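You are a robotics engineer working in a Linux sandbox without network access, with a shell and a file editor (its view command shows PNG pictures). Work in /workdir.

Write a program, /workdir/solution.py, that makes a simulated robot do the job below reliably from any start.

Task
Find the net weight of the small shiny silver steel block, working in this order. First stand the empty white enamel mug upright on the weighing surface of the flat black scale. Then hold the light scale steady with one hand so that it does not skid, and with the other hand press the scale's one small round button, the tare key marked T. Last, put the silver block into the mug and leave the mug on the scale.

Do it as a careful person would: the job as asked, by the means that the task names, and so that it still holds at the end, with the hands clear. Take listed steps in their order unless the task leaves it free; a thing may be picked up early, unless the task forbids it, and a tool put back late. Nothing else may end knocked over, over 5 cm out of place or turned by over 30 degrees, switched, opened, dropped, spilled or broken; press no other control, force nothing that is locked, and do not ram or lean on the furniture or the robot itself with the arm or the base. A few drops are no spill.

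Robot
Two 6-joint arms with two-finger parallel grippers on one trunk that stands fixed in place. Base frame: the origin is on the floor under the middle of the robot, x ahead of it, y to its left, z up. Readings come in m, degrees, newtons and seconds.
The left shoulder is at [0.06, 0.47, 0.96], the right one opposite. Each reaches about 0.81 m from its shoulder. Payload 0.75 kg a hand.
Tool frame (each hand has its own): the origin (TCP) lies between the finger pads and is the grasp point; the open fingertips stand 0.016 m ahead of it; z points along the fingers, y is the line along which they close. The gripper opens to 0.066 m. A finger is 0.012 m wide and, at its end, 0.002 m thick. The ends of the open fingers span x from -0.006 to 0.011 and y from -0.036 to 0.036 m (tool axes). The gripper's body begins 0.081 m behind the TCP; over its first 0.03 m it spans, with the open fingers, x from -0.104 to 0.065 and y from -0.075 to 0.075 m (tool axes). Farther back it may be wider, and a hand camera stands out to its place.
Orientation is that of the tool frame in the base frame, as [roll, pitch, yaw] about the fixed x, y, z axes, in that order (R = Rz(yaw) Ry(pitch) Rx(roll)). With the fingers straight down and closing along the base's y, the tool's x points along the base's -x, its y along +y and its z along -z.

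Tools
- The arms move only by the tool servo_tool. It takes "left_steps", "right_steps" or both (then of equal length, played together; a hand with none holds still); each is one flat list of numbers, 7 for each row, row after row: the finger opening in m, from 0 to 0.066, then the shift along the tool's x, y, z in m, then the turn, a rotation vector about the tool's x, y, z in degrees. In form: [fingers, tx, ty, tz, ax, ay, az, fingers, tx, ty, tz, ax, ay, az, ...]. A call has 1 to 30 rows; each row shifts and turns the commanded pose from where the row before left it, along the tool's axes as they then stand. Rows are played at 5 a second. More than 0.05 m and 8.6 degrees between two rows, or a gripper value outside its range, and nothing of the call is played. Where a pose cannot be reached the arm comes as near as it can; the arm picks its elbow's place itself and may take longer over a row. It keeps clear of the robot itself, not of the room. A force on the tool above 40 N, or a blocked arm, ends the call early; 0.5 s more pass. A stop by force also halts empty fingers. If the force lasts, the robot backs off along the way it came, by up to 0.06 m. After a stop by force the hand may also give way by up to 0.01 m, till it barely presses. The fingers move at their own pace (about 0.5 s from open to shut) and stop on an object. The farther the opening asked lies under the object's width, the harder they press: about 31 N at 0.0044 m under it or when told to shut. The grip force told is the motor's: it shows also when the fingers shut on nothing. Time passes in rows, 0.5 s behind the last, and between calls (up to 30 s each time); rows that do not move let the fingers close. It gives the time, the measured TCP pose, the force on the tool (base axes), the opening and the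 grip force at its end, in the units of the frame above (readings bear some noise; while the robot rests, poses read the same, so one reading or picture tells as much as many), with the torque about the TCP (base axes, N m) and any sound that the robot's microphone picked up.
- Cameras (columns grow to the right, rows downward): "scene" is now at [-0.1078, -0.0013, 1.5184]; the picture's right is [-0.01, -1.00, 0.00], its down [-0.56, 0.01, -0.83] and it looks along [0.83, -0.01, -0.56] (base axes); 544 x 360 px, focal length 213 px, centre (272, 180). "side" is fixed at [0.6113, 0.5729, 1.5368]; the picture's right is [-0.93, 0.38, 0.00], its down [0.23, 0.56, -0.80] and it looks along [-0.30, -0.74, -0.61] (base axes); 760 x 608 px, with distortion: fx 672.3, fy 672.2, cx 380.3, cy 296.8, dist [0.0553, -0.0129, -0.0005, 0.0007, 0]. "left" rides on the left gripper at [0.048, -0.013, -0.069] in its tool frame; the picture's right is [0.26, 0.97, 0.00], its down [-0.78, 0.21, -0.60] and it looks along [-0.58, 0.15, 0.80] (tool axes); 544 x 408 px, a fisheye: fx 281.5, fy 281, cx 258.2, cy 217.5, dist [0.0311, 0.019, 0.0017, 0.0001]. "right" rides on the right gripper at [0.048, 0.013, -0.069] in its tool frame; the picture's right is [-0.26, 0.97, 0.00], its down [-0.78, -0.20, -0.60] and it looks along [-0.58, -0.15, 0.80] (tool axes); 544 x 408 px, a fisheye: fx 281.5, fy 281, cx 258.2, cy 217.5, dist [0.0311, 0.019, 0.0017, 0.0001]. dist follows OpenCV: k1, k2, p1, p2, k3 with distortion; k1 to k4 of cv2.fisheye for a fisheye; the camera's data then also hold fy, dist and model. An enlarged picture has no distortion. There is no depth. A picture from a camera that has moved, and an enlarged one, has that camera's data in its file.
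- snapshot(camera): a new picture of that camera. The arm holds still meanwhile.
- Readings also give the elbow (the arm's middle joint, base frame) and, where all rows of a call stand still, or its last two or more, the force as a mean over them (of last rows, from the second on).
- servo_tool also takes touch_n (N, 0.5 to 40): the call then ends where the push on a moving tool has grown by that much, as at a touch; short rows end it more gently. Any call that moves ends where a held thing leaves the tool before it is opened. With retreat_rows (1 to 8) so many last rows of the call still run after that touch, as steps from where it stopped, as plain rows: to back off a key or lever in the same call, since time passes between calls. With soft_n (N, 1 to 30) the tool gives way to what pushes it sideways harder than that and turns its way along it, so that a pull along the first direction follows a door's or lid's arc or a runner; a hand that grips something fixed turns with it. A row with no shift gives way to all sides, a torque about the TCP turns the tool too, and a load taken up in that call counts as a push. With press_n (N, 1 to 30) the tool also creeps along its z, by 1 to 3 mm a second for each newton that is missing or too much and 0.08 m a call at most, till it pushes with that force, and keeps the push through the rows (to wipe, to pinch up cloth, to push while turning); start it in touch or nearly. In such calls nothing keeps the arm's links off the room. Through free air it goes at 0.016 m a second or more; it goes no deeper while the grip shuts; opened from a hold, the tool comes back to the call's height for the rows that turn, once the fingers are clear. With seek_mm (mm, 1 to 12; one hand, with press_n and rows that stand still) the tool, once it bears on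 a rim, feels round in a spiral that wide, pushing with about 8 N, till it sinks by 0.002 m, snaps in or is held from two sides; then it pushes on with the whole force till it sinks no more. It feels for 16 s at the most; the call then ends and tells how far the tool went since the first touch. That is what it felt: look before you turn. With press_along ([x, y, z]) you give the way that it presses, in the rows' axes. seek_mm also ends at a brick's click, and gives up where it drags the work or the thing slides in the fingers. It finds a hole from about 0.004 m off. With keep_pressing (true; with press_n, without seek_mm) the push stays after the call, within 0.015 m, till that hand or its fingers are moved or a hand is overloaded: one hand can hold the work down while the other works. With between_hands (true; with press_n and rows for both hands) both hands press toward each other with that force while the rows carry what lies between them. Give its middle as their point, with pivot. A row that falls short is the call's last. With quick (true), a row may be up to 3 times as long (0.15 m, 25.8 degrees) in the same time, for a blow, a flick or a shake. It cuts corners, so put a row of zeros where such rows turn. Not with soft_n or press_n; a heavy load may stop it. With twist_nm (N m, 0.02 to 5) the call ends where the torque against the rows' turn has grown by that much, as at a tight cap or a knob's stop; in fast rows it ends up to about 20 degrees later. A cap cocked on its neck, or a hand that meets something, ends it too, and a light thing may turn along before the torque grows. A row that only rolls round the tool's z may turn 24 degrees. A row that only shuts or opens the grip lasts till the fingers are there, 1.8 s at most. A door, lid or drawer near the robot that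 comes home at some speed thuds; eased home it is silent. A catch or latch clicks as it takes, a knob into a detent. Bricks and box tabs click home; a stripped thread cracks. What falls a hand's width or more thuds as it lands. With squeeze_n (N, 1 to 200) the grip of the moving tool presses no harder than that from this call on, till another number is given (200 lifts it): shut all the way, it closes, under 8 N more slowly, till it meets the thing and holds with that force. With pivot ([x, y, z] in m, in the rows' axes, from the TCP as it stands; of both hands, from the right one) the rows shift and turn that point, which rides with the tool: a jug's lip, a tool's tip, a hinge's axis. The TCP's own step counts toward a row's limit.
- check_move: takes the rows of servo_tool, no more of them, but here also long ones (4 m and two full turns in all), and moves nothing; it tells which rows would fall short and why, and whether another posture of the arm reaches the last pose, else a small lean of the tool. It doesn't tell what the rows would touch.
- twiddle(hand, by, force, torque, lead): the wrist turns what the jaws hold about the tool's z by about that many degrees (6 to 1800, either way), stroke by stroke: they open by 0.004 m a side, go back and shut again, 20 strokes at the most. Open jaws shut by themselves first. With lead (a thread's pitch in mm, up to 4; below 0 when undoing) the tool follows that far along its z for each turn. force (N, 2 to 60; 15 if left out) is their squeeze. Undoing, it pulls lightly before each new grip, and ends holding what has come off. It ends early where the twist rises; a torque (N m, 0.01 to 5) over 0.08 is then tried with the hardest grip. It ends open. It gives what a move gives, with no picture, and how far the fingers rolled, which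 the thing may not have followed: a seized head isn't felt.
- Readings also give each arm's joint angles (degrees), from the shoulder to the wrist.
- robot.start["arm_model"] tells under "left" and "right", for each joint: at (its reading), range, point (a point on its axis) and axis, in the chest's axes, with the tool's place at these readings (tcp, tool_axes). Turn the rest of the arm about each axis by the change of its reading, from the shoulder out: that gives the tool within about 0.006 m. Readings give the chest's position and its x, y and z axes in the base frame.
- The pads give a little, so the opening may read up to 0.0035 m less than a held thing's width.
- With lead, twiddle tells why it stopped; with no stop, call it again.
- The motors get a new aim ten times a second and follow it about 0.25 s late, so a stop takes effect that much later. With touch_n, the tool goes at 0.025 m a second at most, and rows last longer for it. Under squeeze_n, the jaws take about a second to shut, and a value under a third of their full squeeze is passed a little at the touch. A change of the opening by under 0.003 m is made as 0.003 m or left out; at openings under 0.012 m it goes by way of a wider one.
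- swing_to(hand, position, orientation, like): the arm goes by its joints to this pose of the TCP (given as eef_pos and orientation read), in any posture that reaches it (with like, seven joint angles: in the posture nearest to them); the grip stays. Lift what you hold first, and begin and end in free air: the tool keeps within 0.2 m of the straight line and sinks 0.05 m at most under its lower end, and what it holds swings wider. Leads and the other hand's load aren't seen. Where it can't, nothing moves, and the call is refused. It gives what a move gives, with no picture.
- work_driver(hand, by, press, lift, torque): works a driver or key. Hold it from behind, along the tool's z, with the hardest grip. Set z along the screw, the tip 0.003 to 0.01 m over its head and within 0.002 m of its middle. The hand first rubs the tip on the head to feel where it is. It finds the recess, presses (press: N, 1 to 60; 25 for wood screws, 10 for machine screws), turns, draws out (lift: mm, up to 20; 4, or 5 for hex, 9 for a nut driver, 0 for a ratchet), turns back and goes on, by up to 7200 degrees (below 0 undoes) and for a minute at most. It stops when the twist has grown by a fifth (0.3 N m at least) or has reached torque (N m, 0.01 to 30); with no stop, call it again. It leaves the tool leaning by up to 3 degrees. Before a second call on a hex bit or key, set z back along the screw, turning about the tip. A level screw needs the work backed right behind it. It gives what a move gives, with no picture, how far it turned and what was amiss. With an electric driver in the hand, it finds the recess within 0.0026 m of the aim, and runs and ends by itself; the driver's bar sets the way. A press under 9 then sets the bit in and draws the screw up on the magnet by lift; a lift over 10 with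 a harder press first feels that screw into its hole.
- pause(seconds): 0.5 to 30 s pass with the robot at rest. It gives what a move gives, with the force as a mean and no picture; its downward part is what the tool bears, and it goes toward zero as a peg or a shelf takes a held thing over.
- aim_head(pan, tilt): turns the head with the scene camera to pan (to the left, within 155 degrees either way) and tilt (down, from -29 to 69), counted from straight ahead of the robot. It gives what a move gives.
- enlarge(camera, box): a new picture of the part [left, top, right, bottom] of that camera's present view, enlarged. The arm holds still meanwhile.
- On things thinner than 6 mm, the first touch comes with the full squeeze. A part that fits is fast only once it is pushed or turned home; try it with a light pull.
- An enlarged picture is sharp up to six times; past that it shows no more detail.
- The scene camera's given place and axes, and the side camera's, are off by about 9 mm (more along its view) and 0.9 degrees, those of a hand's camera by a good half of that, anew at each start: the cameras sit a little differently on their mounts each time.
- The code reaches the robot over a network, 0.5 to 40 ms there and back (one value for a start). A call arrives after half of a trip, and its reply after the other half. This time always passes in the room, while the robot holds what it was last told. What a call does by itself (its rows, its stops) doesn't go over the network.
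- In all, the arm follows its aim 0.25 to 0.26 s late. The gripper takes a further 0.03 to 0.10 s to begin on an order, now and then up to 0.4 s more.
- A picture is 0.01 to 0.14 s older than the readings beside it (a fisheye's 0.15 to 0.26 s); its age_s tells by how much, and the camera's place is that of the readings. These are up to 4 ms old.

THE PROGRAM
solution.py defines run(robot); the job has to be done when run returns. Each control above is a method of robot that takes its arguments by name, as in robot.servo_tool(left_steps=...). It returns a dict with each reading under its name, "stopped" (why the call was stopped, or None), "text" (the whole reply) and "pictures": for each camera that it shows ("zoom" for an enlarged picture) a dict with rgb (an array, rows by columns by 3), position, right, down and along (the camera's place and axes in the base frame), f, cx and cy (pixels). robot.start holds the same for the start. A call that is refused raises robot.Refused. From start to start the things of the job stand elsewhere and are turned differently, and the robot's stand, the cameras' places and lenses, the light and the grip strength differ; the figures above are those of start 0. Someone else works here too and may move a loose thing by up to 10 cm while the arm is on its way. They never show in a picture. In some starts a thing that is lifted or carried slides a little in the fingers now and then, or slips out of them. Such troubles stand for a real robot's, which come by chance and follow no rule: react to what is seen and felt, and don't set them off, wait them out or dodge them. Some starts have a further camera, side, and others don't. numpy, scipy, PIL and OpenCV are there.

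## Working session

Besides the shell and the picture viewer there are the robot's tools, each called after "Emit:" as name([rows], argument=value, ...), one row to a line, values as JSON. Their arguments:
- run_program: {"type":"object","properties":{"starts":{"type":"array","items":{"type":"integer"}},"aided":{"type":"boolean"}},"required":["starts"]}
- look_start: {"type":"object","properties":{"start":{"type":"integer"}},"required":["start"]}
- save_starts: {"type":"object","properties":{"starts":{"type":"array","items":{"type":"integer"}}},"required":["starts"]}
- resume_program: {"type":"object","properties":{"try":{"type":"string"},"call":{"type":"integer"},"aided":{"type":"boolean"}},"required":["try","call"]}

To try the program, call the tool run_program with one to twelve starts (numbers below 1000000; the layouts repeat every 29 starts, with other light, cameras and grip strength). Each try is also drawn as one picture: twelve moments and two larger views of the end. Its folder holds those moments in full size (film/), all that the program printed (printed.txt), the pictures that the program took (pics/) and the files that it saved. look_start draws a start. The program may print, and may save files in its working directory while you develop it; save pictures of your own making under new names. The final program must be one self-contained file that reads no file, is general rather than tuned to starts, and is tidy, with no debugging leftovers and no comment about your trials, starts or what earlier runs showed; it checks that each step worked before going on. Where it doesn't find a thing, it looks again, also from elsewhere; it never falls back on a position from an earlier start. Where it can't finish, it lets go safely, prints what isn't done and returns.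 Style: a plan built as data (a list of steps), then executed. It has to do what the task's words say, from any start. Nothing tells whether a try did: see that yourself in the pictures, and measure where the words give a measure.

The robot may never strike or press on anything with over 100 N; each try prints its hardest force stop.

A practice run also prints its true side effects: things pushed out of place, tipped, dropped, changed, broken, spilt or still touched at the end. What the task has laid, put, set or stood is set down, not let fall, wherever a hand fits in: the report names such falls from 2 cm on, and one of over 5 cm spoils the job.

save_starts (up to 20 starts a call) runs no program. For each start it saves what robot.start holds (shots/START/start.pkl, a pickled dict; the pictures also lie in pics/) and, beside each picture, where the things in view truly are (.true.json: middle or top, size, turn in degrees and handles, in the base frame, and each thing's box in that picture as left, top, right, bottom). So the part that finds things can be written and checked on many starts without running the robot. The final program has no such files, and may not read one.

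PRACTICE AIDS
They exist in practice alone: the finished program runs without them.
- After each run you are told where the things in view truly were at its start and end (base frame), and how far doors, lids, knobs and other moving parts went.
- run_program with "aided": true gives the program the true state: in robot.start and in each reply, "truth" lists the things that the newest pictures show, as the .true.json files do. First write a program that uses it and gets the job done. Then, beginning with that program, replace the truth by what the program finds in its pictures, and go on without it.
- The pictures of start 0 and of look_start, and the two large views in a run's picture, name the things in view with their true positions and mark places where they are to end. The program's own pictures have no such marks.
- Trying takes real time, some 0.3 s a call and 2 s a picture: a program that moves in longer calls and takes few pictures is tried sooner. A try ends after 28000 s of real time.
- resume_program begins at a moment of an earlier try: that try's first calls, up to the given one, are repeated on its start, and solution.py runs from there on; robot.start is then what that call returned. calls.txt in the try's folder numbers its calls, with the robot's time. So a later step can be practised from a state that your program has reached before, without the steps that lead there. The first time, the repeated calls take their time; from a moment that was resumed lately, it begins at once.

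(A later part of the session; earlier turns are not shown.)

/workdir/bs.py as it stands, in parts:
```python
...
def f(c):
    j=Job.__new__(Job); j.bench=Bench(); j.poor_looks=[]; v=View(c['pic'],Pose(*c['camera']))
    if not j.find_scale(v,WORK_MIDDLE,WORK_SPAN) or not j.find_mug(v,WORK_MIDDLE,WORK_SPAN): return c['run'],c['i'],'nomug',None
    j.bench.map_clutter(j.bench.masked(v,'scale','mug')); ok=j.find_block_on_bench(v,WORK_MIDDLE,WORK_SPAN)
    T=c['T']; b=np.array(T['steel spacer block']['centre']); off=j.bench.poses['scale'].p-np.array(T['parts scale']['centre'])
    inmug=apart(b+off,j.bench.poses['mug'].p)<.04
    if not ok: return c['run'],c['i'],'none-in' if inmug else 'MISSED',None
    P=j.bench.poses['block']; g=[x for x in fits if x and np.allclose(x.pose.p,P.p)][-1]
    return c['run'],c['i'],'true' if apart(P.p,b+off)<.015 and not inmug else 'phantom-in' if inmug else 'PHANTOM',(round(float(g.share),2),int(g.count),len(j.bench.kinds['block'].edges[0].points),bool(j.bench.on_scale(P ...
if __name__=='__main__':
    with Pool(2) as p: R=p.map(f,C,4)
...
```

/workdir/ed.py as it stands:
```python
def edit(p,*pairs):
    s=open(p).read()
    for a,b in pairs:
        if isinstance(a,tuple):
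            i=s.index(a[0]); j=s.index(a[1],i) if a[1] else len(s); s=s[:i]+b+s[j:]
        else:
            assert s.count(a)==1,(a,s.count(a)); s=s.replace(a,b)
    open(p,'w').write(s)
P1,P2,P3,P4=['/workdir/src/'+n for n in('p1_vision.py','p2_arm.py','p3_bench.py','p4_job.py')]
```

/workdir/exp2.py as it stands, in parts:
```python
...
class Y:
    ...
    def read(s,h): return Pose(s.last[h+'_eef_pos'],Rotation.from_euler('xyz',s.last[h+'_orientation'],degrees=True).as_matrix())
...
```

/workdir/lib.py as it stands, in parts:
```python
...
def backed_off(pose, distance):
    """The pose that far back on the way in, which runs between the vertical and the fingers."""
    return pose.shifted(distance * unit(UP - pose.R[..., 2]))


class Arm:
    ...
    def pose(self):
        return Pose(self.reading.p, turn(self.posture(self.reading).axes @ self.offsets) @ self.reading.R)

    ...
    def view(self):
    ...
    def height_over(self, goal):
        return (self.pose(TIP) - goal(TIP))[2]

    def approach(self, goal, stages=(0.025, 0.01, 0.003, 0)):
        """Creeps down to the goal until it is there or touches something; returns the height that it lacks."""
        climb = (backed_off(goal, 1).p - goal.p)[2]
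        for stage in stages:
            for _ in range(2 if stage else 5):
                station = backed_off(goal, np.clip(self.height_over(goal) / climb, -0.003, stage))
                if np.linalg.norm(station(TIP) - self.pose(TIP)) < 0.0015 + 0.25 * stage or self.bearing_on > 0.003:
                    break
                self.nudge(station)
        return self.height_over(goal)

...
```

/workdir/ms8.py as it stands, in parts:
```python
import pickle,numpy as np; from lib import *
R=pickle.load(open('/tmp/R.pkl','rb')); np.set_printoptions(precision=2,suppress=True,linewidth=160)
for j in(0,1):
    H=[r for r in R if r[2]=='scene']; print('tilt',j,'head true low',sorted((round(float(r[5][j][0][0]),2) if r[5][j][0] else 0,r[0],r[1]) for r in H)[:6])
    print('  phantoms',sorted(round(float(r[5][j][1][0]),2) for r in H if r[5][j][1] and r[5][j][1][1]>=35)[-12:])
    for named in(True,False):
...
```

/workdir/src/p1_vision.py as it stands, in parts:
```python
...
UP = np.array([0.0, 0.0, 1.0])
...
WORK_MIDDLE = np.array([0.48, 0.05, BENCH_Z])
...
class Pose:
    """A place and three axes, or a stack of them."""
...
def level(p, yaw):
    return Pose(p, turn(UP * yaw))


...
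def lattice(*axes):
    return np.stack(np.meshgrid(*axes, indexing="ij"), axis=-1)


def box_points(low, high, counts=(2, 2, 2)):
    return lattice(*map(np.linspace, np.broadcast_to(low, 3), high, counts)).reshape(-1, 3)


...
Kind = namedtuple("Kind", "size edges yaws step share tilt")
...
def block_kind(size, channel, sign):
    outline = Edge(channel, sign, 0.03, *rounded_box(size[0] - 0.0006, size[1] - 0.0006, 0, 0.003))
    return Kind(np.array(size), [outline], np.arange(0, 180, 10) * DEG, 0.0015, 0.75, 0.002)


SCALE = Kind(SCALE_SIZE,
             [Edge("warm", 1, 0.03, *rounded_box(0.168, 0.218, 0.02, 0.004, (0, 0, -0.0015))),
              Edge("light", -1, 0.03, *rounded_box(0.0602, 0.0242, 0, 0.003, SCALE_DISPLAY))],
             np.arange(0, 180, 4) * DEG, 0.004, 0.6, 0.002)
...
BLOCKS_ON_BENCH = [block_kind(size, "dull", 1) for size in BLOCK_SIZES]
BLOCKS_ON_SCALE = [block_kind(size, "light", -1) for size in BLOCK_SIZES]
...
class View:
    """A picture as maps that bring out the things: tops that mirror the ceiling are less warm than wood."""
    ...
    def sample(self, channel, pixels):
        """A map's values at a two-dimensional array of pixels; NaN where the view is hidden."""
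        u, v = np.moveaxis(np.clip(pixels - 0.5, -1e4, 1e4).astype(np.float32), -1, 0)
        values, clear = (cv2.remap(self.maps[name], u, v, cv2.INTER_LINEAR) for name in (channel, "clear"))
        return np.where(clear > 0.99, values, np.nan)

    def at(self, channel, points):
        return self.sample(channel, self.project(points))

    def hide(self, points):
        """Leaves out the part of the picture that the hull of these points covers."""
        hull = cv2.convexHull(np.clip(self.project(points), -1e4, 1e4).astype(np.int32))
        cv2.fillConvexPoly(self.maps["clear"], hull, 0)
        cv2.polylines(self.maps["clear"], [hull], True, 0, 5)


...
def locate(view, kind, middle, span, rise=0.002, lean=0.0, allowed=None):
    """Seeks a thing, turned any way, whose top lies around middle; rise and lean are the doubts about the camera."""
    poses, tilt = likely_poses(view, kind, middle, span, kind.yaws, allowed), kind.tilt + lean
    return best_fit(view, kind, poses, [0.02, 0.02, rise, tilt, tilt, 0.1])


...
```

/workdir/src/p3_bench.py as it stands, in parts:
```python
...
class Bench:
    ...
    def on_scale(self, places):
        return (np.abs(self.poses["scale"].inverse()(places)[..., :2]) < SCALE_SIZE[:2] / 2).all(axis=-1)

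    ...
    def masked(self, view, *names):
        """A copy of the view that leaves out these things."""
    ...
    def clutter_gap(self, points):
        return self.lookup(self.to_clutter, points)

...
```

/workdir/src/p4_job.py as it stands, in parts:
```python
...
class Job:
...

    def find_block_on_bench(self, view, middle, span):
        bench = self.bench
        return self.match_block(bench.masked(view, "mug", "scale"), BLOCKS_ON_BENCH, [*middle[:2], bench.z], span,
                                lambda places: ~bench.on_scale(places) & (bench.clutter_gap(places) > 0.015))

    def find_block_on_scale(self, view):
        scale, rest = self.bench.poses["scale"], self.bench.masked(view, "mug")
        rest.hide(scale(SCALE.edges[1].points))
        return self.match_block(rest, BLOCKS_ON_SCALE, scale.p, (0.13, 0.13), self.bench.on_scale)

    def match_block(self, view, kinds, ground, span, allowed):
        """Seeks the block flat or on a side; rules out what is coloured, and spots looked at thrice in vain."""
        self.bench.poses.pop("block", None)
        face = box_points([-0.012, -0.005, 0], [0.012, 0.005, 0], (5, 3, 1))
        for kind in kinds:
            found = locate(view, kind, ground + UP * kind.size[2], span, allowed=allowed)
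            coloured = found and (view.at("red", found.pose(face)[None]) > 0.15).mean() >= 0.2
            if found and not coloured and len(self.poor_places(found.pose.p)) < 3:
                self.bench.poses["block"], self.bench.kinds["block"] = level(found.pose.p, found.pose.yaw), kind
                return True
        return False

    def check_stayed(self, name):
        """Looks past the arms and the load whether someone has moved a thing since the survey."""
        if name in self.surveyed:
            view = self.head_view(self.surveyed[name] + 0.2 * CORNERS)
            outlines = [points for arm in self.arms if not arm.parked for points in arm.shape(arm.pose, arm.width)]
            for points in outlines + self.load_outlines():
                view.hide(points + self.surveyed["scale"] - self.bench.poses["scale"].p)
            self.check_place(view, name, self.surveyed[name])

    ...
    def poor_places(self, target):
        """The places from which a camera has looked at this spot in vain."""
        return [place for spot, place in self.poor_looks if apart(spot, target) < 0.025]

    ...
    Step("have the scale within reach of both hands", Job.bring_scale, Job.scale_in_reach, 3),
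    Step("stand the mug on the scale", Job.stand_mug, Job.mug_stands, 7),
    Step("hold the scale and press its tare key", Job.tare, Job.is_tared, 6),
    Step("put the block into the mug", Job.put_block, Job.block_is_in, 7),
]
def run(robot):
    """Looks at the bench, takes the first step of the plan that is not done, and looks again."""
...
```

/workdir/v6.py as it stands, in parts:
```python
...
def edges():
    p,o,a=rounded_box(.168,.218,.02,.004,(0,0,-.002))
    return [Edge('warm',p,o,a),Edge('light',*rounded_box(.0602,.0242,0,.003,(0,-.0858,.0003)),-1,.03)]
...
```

View /tmp/b.png

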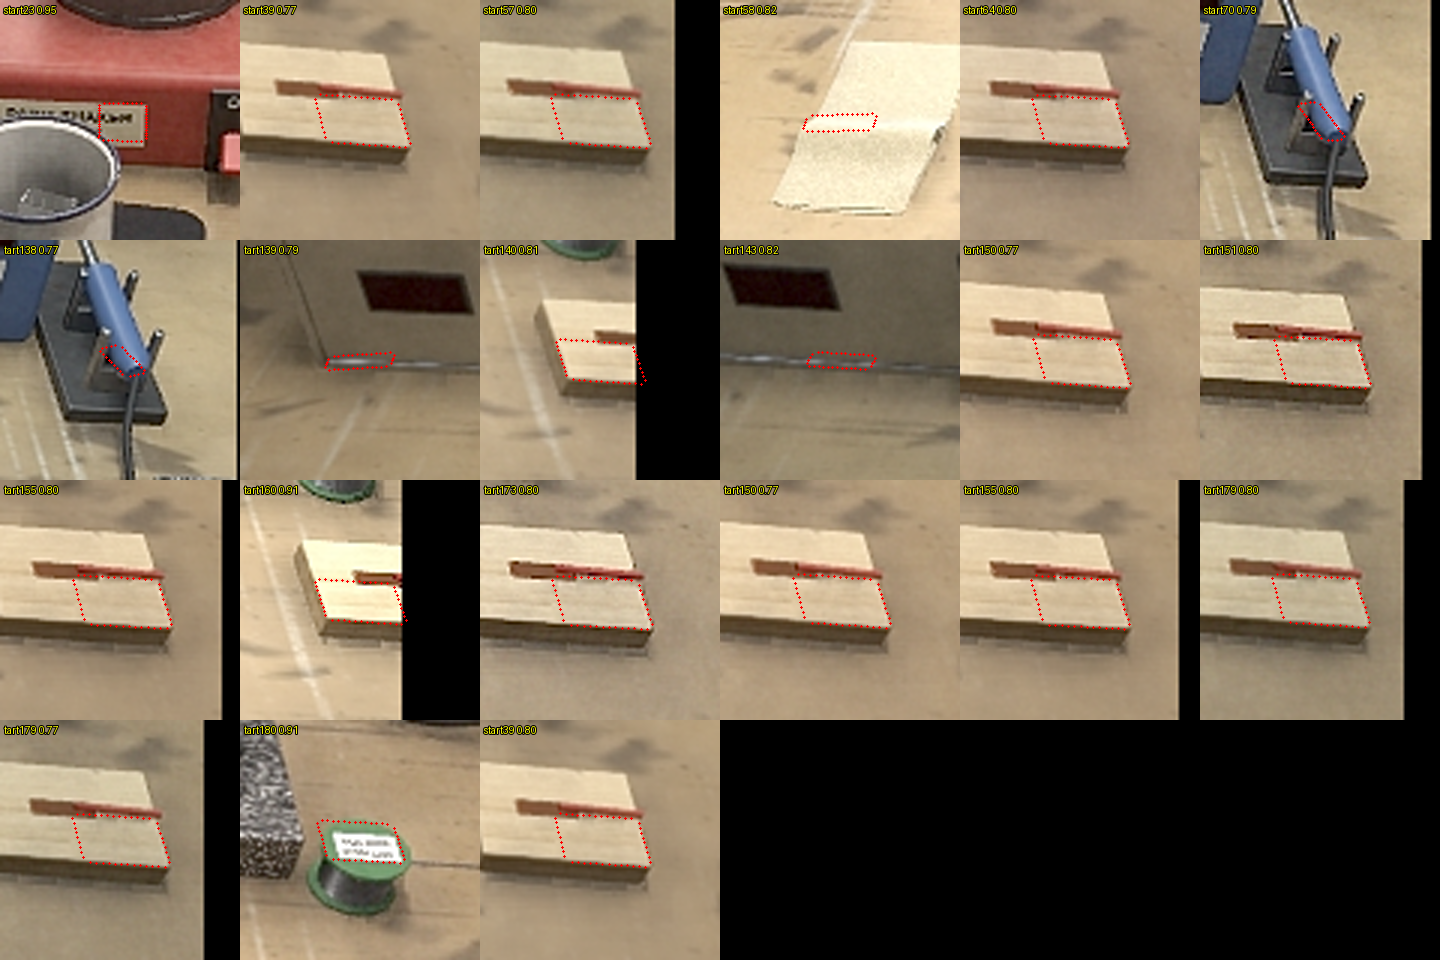

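```bash
cd /workdir && python3 - <<'E'
s=open('bs.py').read()
s=s.replace("edges[0].points))\nif","""edges[0].points)),colour(v,P,j)
def colour(v,P,j):
    face=P(box_points([-0.012, -0.005, 0], [0.012, 0.005, 0], (5, 3, 1)))[None]; e=j.bench.kinds['block'].edges[0]; rim=P(e.points-.003*e.outward)[None]
    ground = WORK_MIDDLE + lattice(np.arange(-0.12, 0.15, 0.01), np.arange(-0.35, 0.35, 0.01), [0])[:, :, 0]
    return [np.nanmedian(v.at(c,x)) for c in('warm','red') for x in(face,rim,ground)]
if""")
s+="""    np.set_printoptions(precision=2,suppress=True,linewidth=160)
    A=np.array([r[5] for r in R if r[2]=='true']); print(np.percentile(A,[0,2,50,98,100],axis=0)); print('ratio',np.percentile(A[:,1]/A[:,2],[0,2,50,98,100]))
    print(np.array([[r[3][0],*r[5]] for r in R if r[2] in('PHANTOM','phantom-in')]))
"""
open('bs.py','w').write(s)
E
python3 bs.py | tail -28
```

```text
in [(0.95, 21, 44, False), (0.91, 40, 44, False), (0.91, 30, 44, False), (0.82, 28, 34, False), (0.82, 28, 34, False), (0.81, 26, 44, False), (0.8, 35, 44, False), (0.8, 35, 44, False), (0.8, 35, 44, False), (0.8, 35, 44, False), (0.8, 35, 44, False), (0.8, 35, 44, False), (0.8, 35, 44, False), (0.79, 27, 34, False), (0.79, 27, 34, False), (0.77, 34, 44, False), (0.77, 34, 44, False), (0.77, 34, 44, False), (0.77, 34, 44, False), (0.77, 20, 26, False)]
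[[-0.13 -0.09  0.24 -0.08 -0.06  0.06]
 [-0.09 -0.08  0.29 -0.05 -0.05  0.09]
 [-0.01  0.    0.37 -0.    0.    0.14]
 [ 0.07  0.06  0.46  0.05  0.04  0.2 ]
 [ 0.08  0.1   0.47  0.07  0.07  0.21]]
ratio [-0.35 -0.27  0.01  0.16  0.21]
[[ 0.95  0.35  0.38  0.45  0.12  0.16  0.18]
 [ 0.77  0.37  0.37  0.37  0.13  0.13  0.14]
 [ 0.8   0.33  0.32  0.33  0.1   0.1   0.11]
 [ 0.82  0.17  0.19  0.36  0.04  0.04  0.14]
 [ 0.8   0.34  0.33  0.33  0.13  0.13  0.14]
 [ 0.79 -0.52 -0.49  0.35 -0.21 -0.2   0.12]
 [ 0.77 -0.53 -0.54  0.31 -0.23 -0.23  0.09]
 [ 0.79  0.23  0.24  0.36  0.08  0.09  0.13]
 [ 0.81  0.36  0.34  0.38  0.12  0.12  0.14]
 [ 0.82  0.21  0.21  0.29  0.07  0.07  0.09]
 [ 0.77  0.39  0.38  0.38  0.14  0.14  0.15]
 [ 0.8   0.34  0.34  0.34  0.11  0.12  0.13]
 [ 0.8   0.38  0.37  0.37  0.13  0.13  0.15]
 [ 0.91  0.3   0.28  0.38  0.06  0.05  0.14]
 [ 0.8   0.31  0.31  0.3   0.11  0.11  0.12]
 [ 0.77  0.39  0.38  0.38  0.14  0.14  0.15]
 [ 0.8   0.38  0.38  0.37  0.13  0.13  0.15]
 [ 0.8   0.32  0.32  0.32  0.09  0.09  0.11]
 [ 0.77  0.32  0.32  0.33  0.09  0.1   0.11]
 [ 0.91  0.03  0.08  0.41  0.   -0.05  0.16]
 [ 0.8   0.37  0.37  0.36  0.13  0.13  0.14]]
```

```bash
cd /workdir && cat > bh.py <<'E'
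import pickle,numpy as np,glob; from lib import *
from multiprocessing import Pool
def f(run):
    log=pickle.load(open(run+'/log.pkl','rb')); out=[]; L={int(l.split()[0]):l.split() for l in open(run+'/notes.txt') if 'locate block' in l}
    for i,(n,t,k,r) in enumerate(log):
        if n in('enlarge','snapshot'): pic=list(r['pictures'].values())[0]; cam=k['camera']
        if n=='locate' and t=='block' and cam!='scene' and r['points'] is not None and len(k['poses'])==4:
            v=View(pic,Pose()); u=r['points']; u=(u-u.mean(0))*.5+u.mean(0)
            out.append((float(L[i+1][4]),float(np.nanmedian(v.sample('warm',u[None]))),run[5:],i+1))
    return out
if __name__=='__main__':
    with Pool(2) as p: R=sum(p.map(f,sorted(glob.glob('runs/02[1-9]_*'))),[])
    print(len(R),sorted(R)[:12]); R.sort(key=lambda r:r[1]); print([round(r[1],2) for r in R[:6]+R[-12:]])
E
python3 bh.py
```

```text
141 [(0.68, 8.940478437580168e-05, '022_start58', 187), (0.73, 0.00012973908451385796, '025_start160', 153), (0.8, -0.030348973348736763, '024_start140', 180), (0.82, -0.022193744778633118, '026_start174', 197), (0.82, 0.023490987718105316, '025_start173', 165), (0.91, 6.787324673496187e-05, '024_start129', 148), (0.93, 0.0008454240160062909, '027_start179', 417), (0.93, 0.042715925723314285, '021_start23', 168), (0.95, 0.06207701563835144, '021_start47', 135), (0.98, -0.049446552991867065, '024_start143', 186), (0.98, 0.008839167654514313, '025_start171', 149), (1.0, -0.10843299329280853, '027_start155', 182)]
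[-0.11, -0.1, -0.09, -0.07, -0.06, -0.06, 0.02, 0.03, 0.03, 0.03, 0.04, 0.04, 0.04, 0.04, 0.06, 0.06, 0.08, 0.09]
```

```bash
cd /workdir && python3 - <<'E'
from ed import *
edit(P1,('0.0015, 0.75, 0.002)','0.0015, 0.65, 0.002)'))
edit(P4,
(('    def find_block_on_bench','    def check_stayed'),'''    def find_block_on_bench(self, view, middle, span):
        bench = self.bench

        def allowed(places):
            grey = np.abs(view.at("warm", places)) < 0.16
            return grey & ~bench.on_scale(places) & (bench.clutter_gap(places) > 0.015)

        rest = bench.masked(view, "mug", "scale")
        return self.match_block(rest, BLOCKS_ON_BENCH, [*middle[:2], bench.z], span, allowed)

    def find_block_on_scale(self, view):
        scale, rest = self.bench.poses["scale"], self.bench.masked(view, "mug")
        rest.hide(scale(SCALE.edges[1].points))
        return self.match_block(rest, BLOCKS_ON_SCALE, scale.p, (0.13, 0.13), self.bench.on_scale)

    def match_block(self, view, kinds, ground, span, allowed):
        """Seeks the block flat or on a side, but not at spots where a hand has looked thrice in vain."""
        self.bench.poses.pop("block", None)
        for kind in kinds:
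            found = locate(view, kind, ground + UP * kind.size[2], span, allowed=allowed)
            if found and found.share > 0.8 and len(self.poor_places(found.pose.p)) < 3:
                self.bench.poses["block"], self.bench.kinds["block"] = level(found.pose.p, found.pose.yaw), kind
                return True
        return False

'''))
E
./mk dev; python3 bs.py | cut -c1-400 | head -6; grep -n '"red"' src/*.py
```

```text
1554 lib.py
Counter({'true': 167, 'none-in': 51, 'phantom-in': 8, 'nomug': 1, 'MISSED': 1})
true [((0.86, 38, 44, False), 'tart139', 35), ((0.91, 40, 44, False), 'tart136', 9), ((0.91, 40, 44, False), 'tart151', 68), ((0.95, 42, 44, False), 'start77', 9), ((0.95, 42, 44, False), 'start77', 104), ((0.95, 42, 44, False), 'tart139', 9), ((0.98, 43, 44, False), 'tart170', 9), ((1.0, 27, 44, False), 'start74', 183), ((1.0, 27, 44, False), 'tart160', 35), ((1.0, 27, 44, False), 'tart176', 70),
PHANTOM []
MISSED [('027_start179', 228, None)]
nomug [('023_start71', 118, None)]
in [(0.91, 40, 44, False), (0.91, 21, 44, False), (0.88, 23, 26, False), (0.85, 22, 26, False), (0.82, 28, 34, False), (0.81, 21, 26, False), (0.81, 21, 26, False), (0.81, 21, 26, False)]
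src/p1_vision.py:179:        self.maps = {"warm": warm, "light": light, "dull": warm - 0.2 * light, "red": np.log(red / green),
src/p1_vision.py:370:    warm, red, light = (np.nanmedian(view.at(name, ground)) for name in ("warm", "red", "light"))
src/p1_vision.py:371:    wood = (maps["warm"] > 0.55 * warm) & (np.abs(maps["red"] - red / warm * maps["warm"]) < 0.12)
```

```bash
cd /workdir && python3 - <<'E'
from ed import *
edit(P2,('''                station = backed_off(goal, np.clip(self.height_over(goal) / climb, -0.003, stage))
''','''                way = self.height_over(goal) / climb
                station = backed_off(goal, np.clip(way, -0.003, stage or max(way - 0.004, 0)))
'''))
edit(P4,('Job.mug_stands, 7','Job.mug_stands, 9'),('Job.block_is_in, 7','Job.block_is_in, 9'))
E
./mk dev
```

```text
1555 lib.py
```

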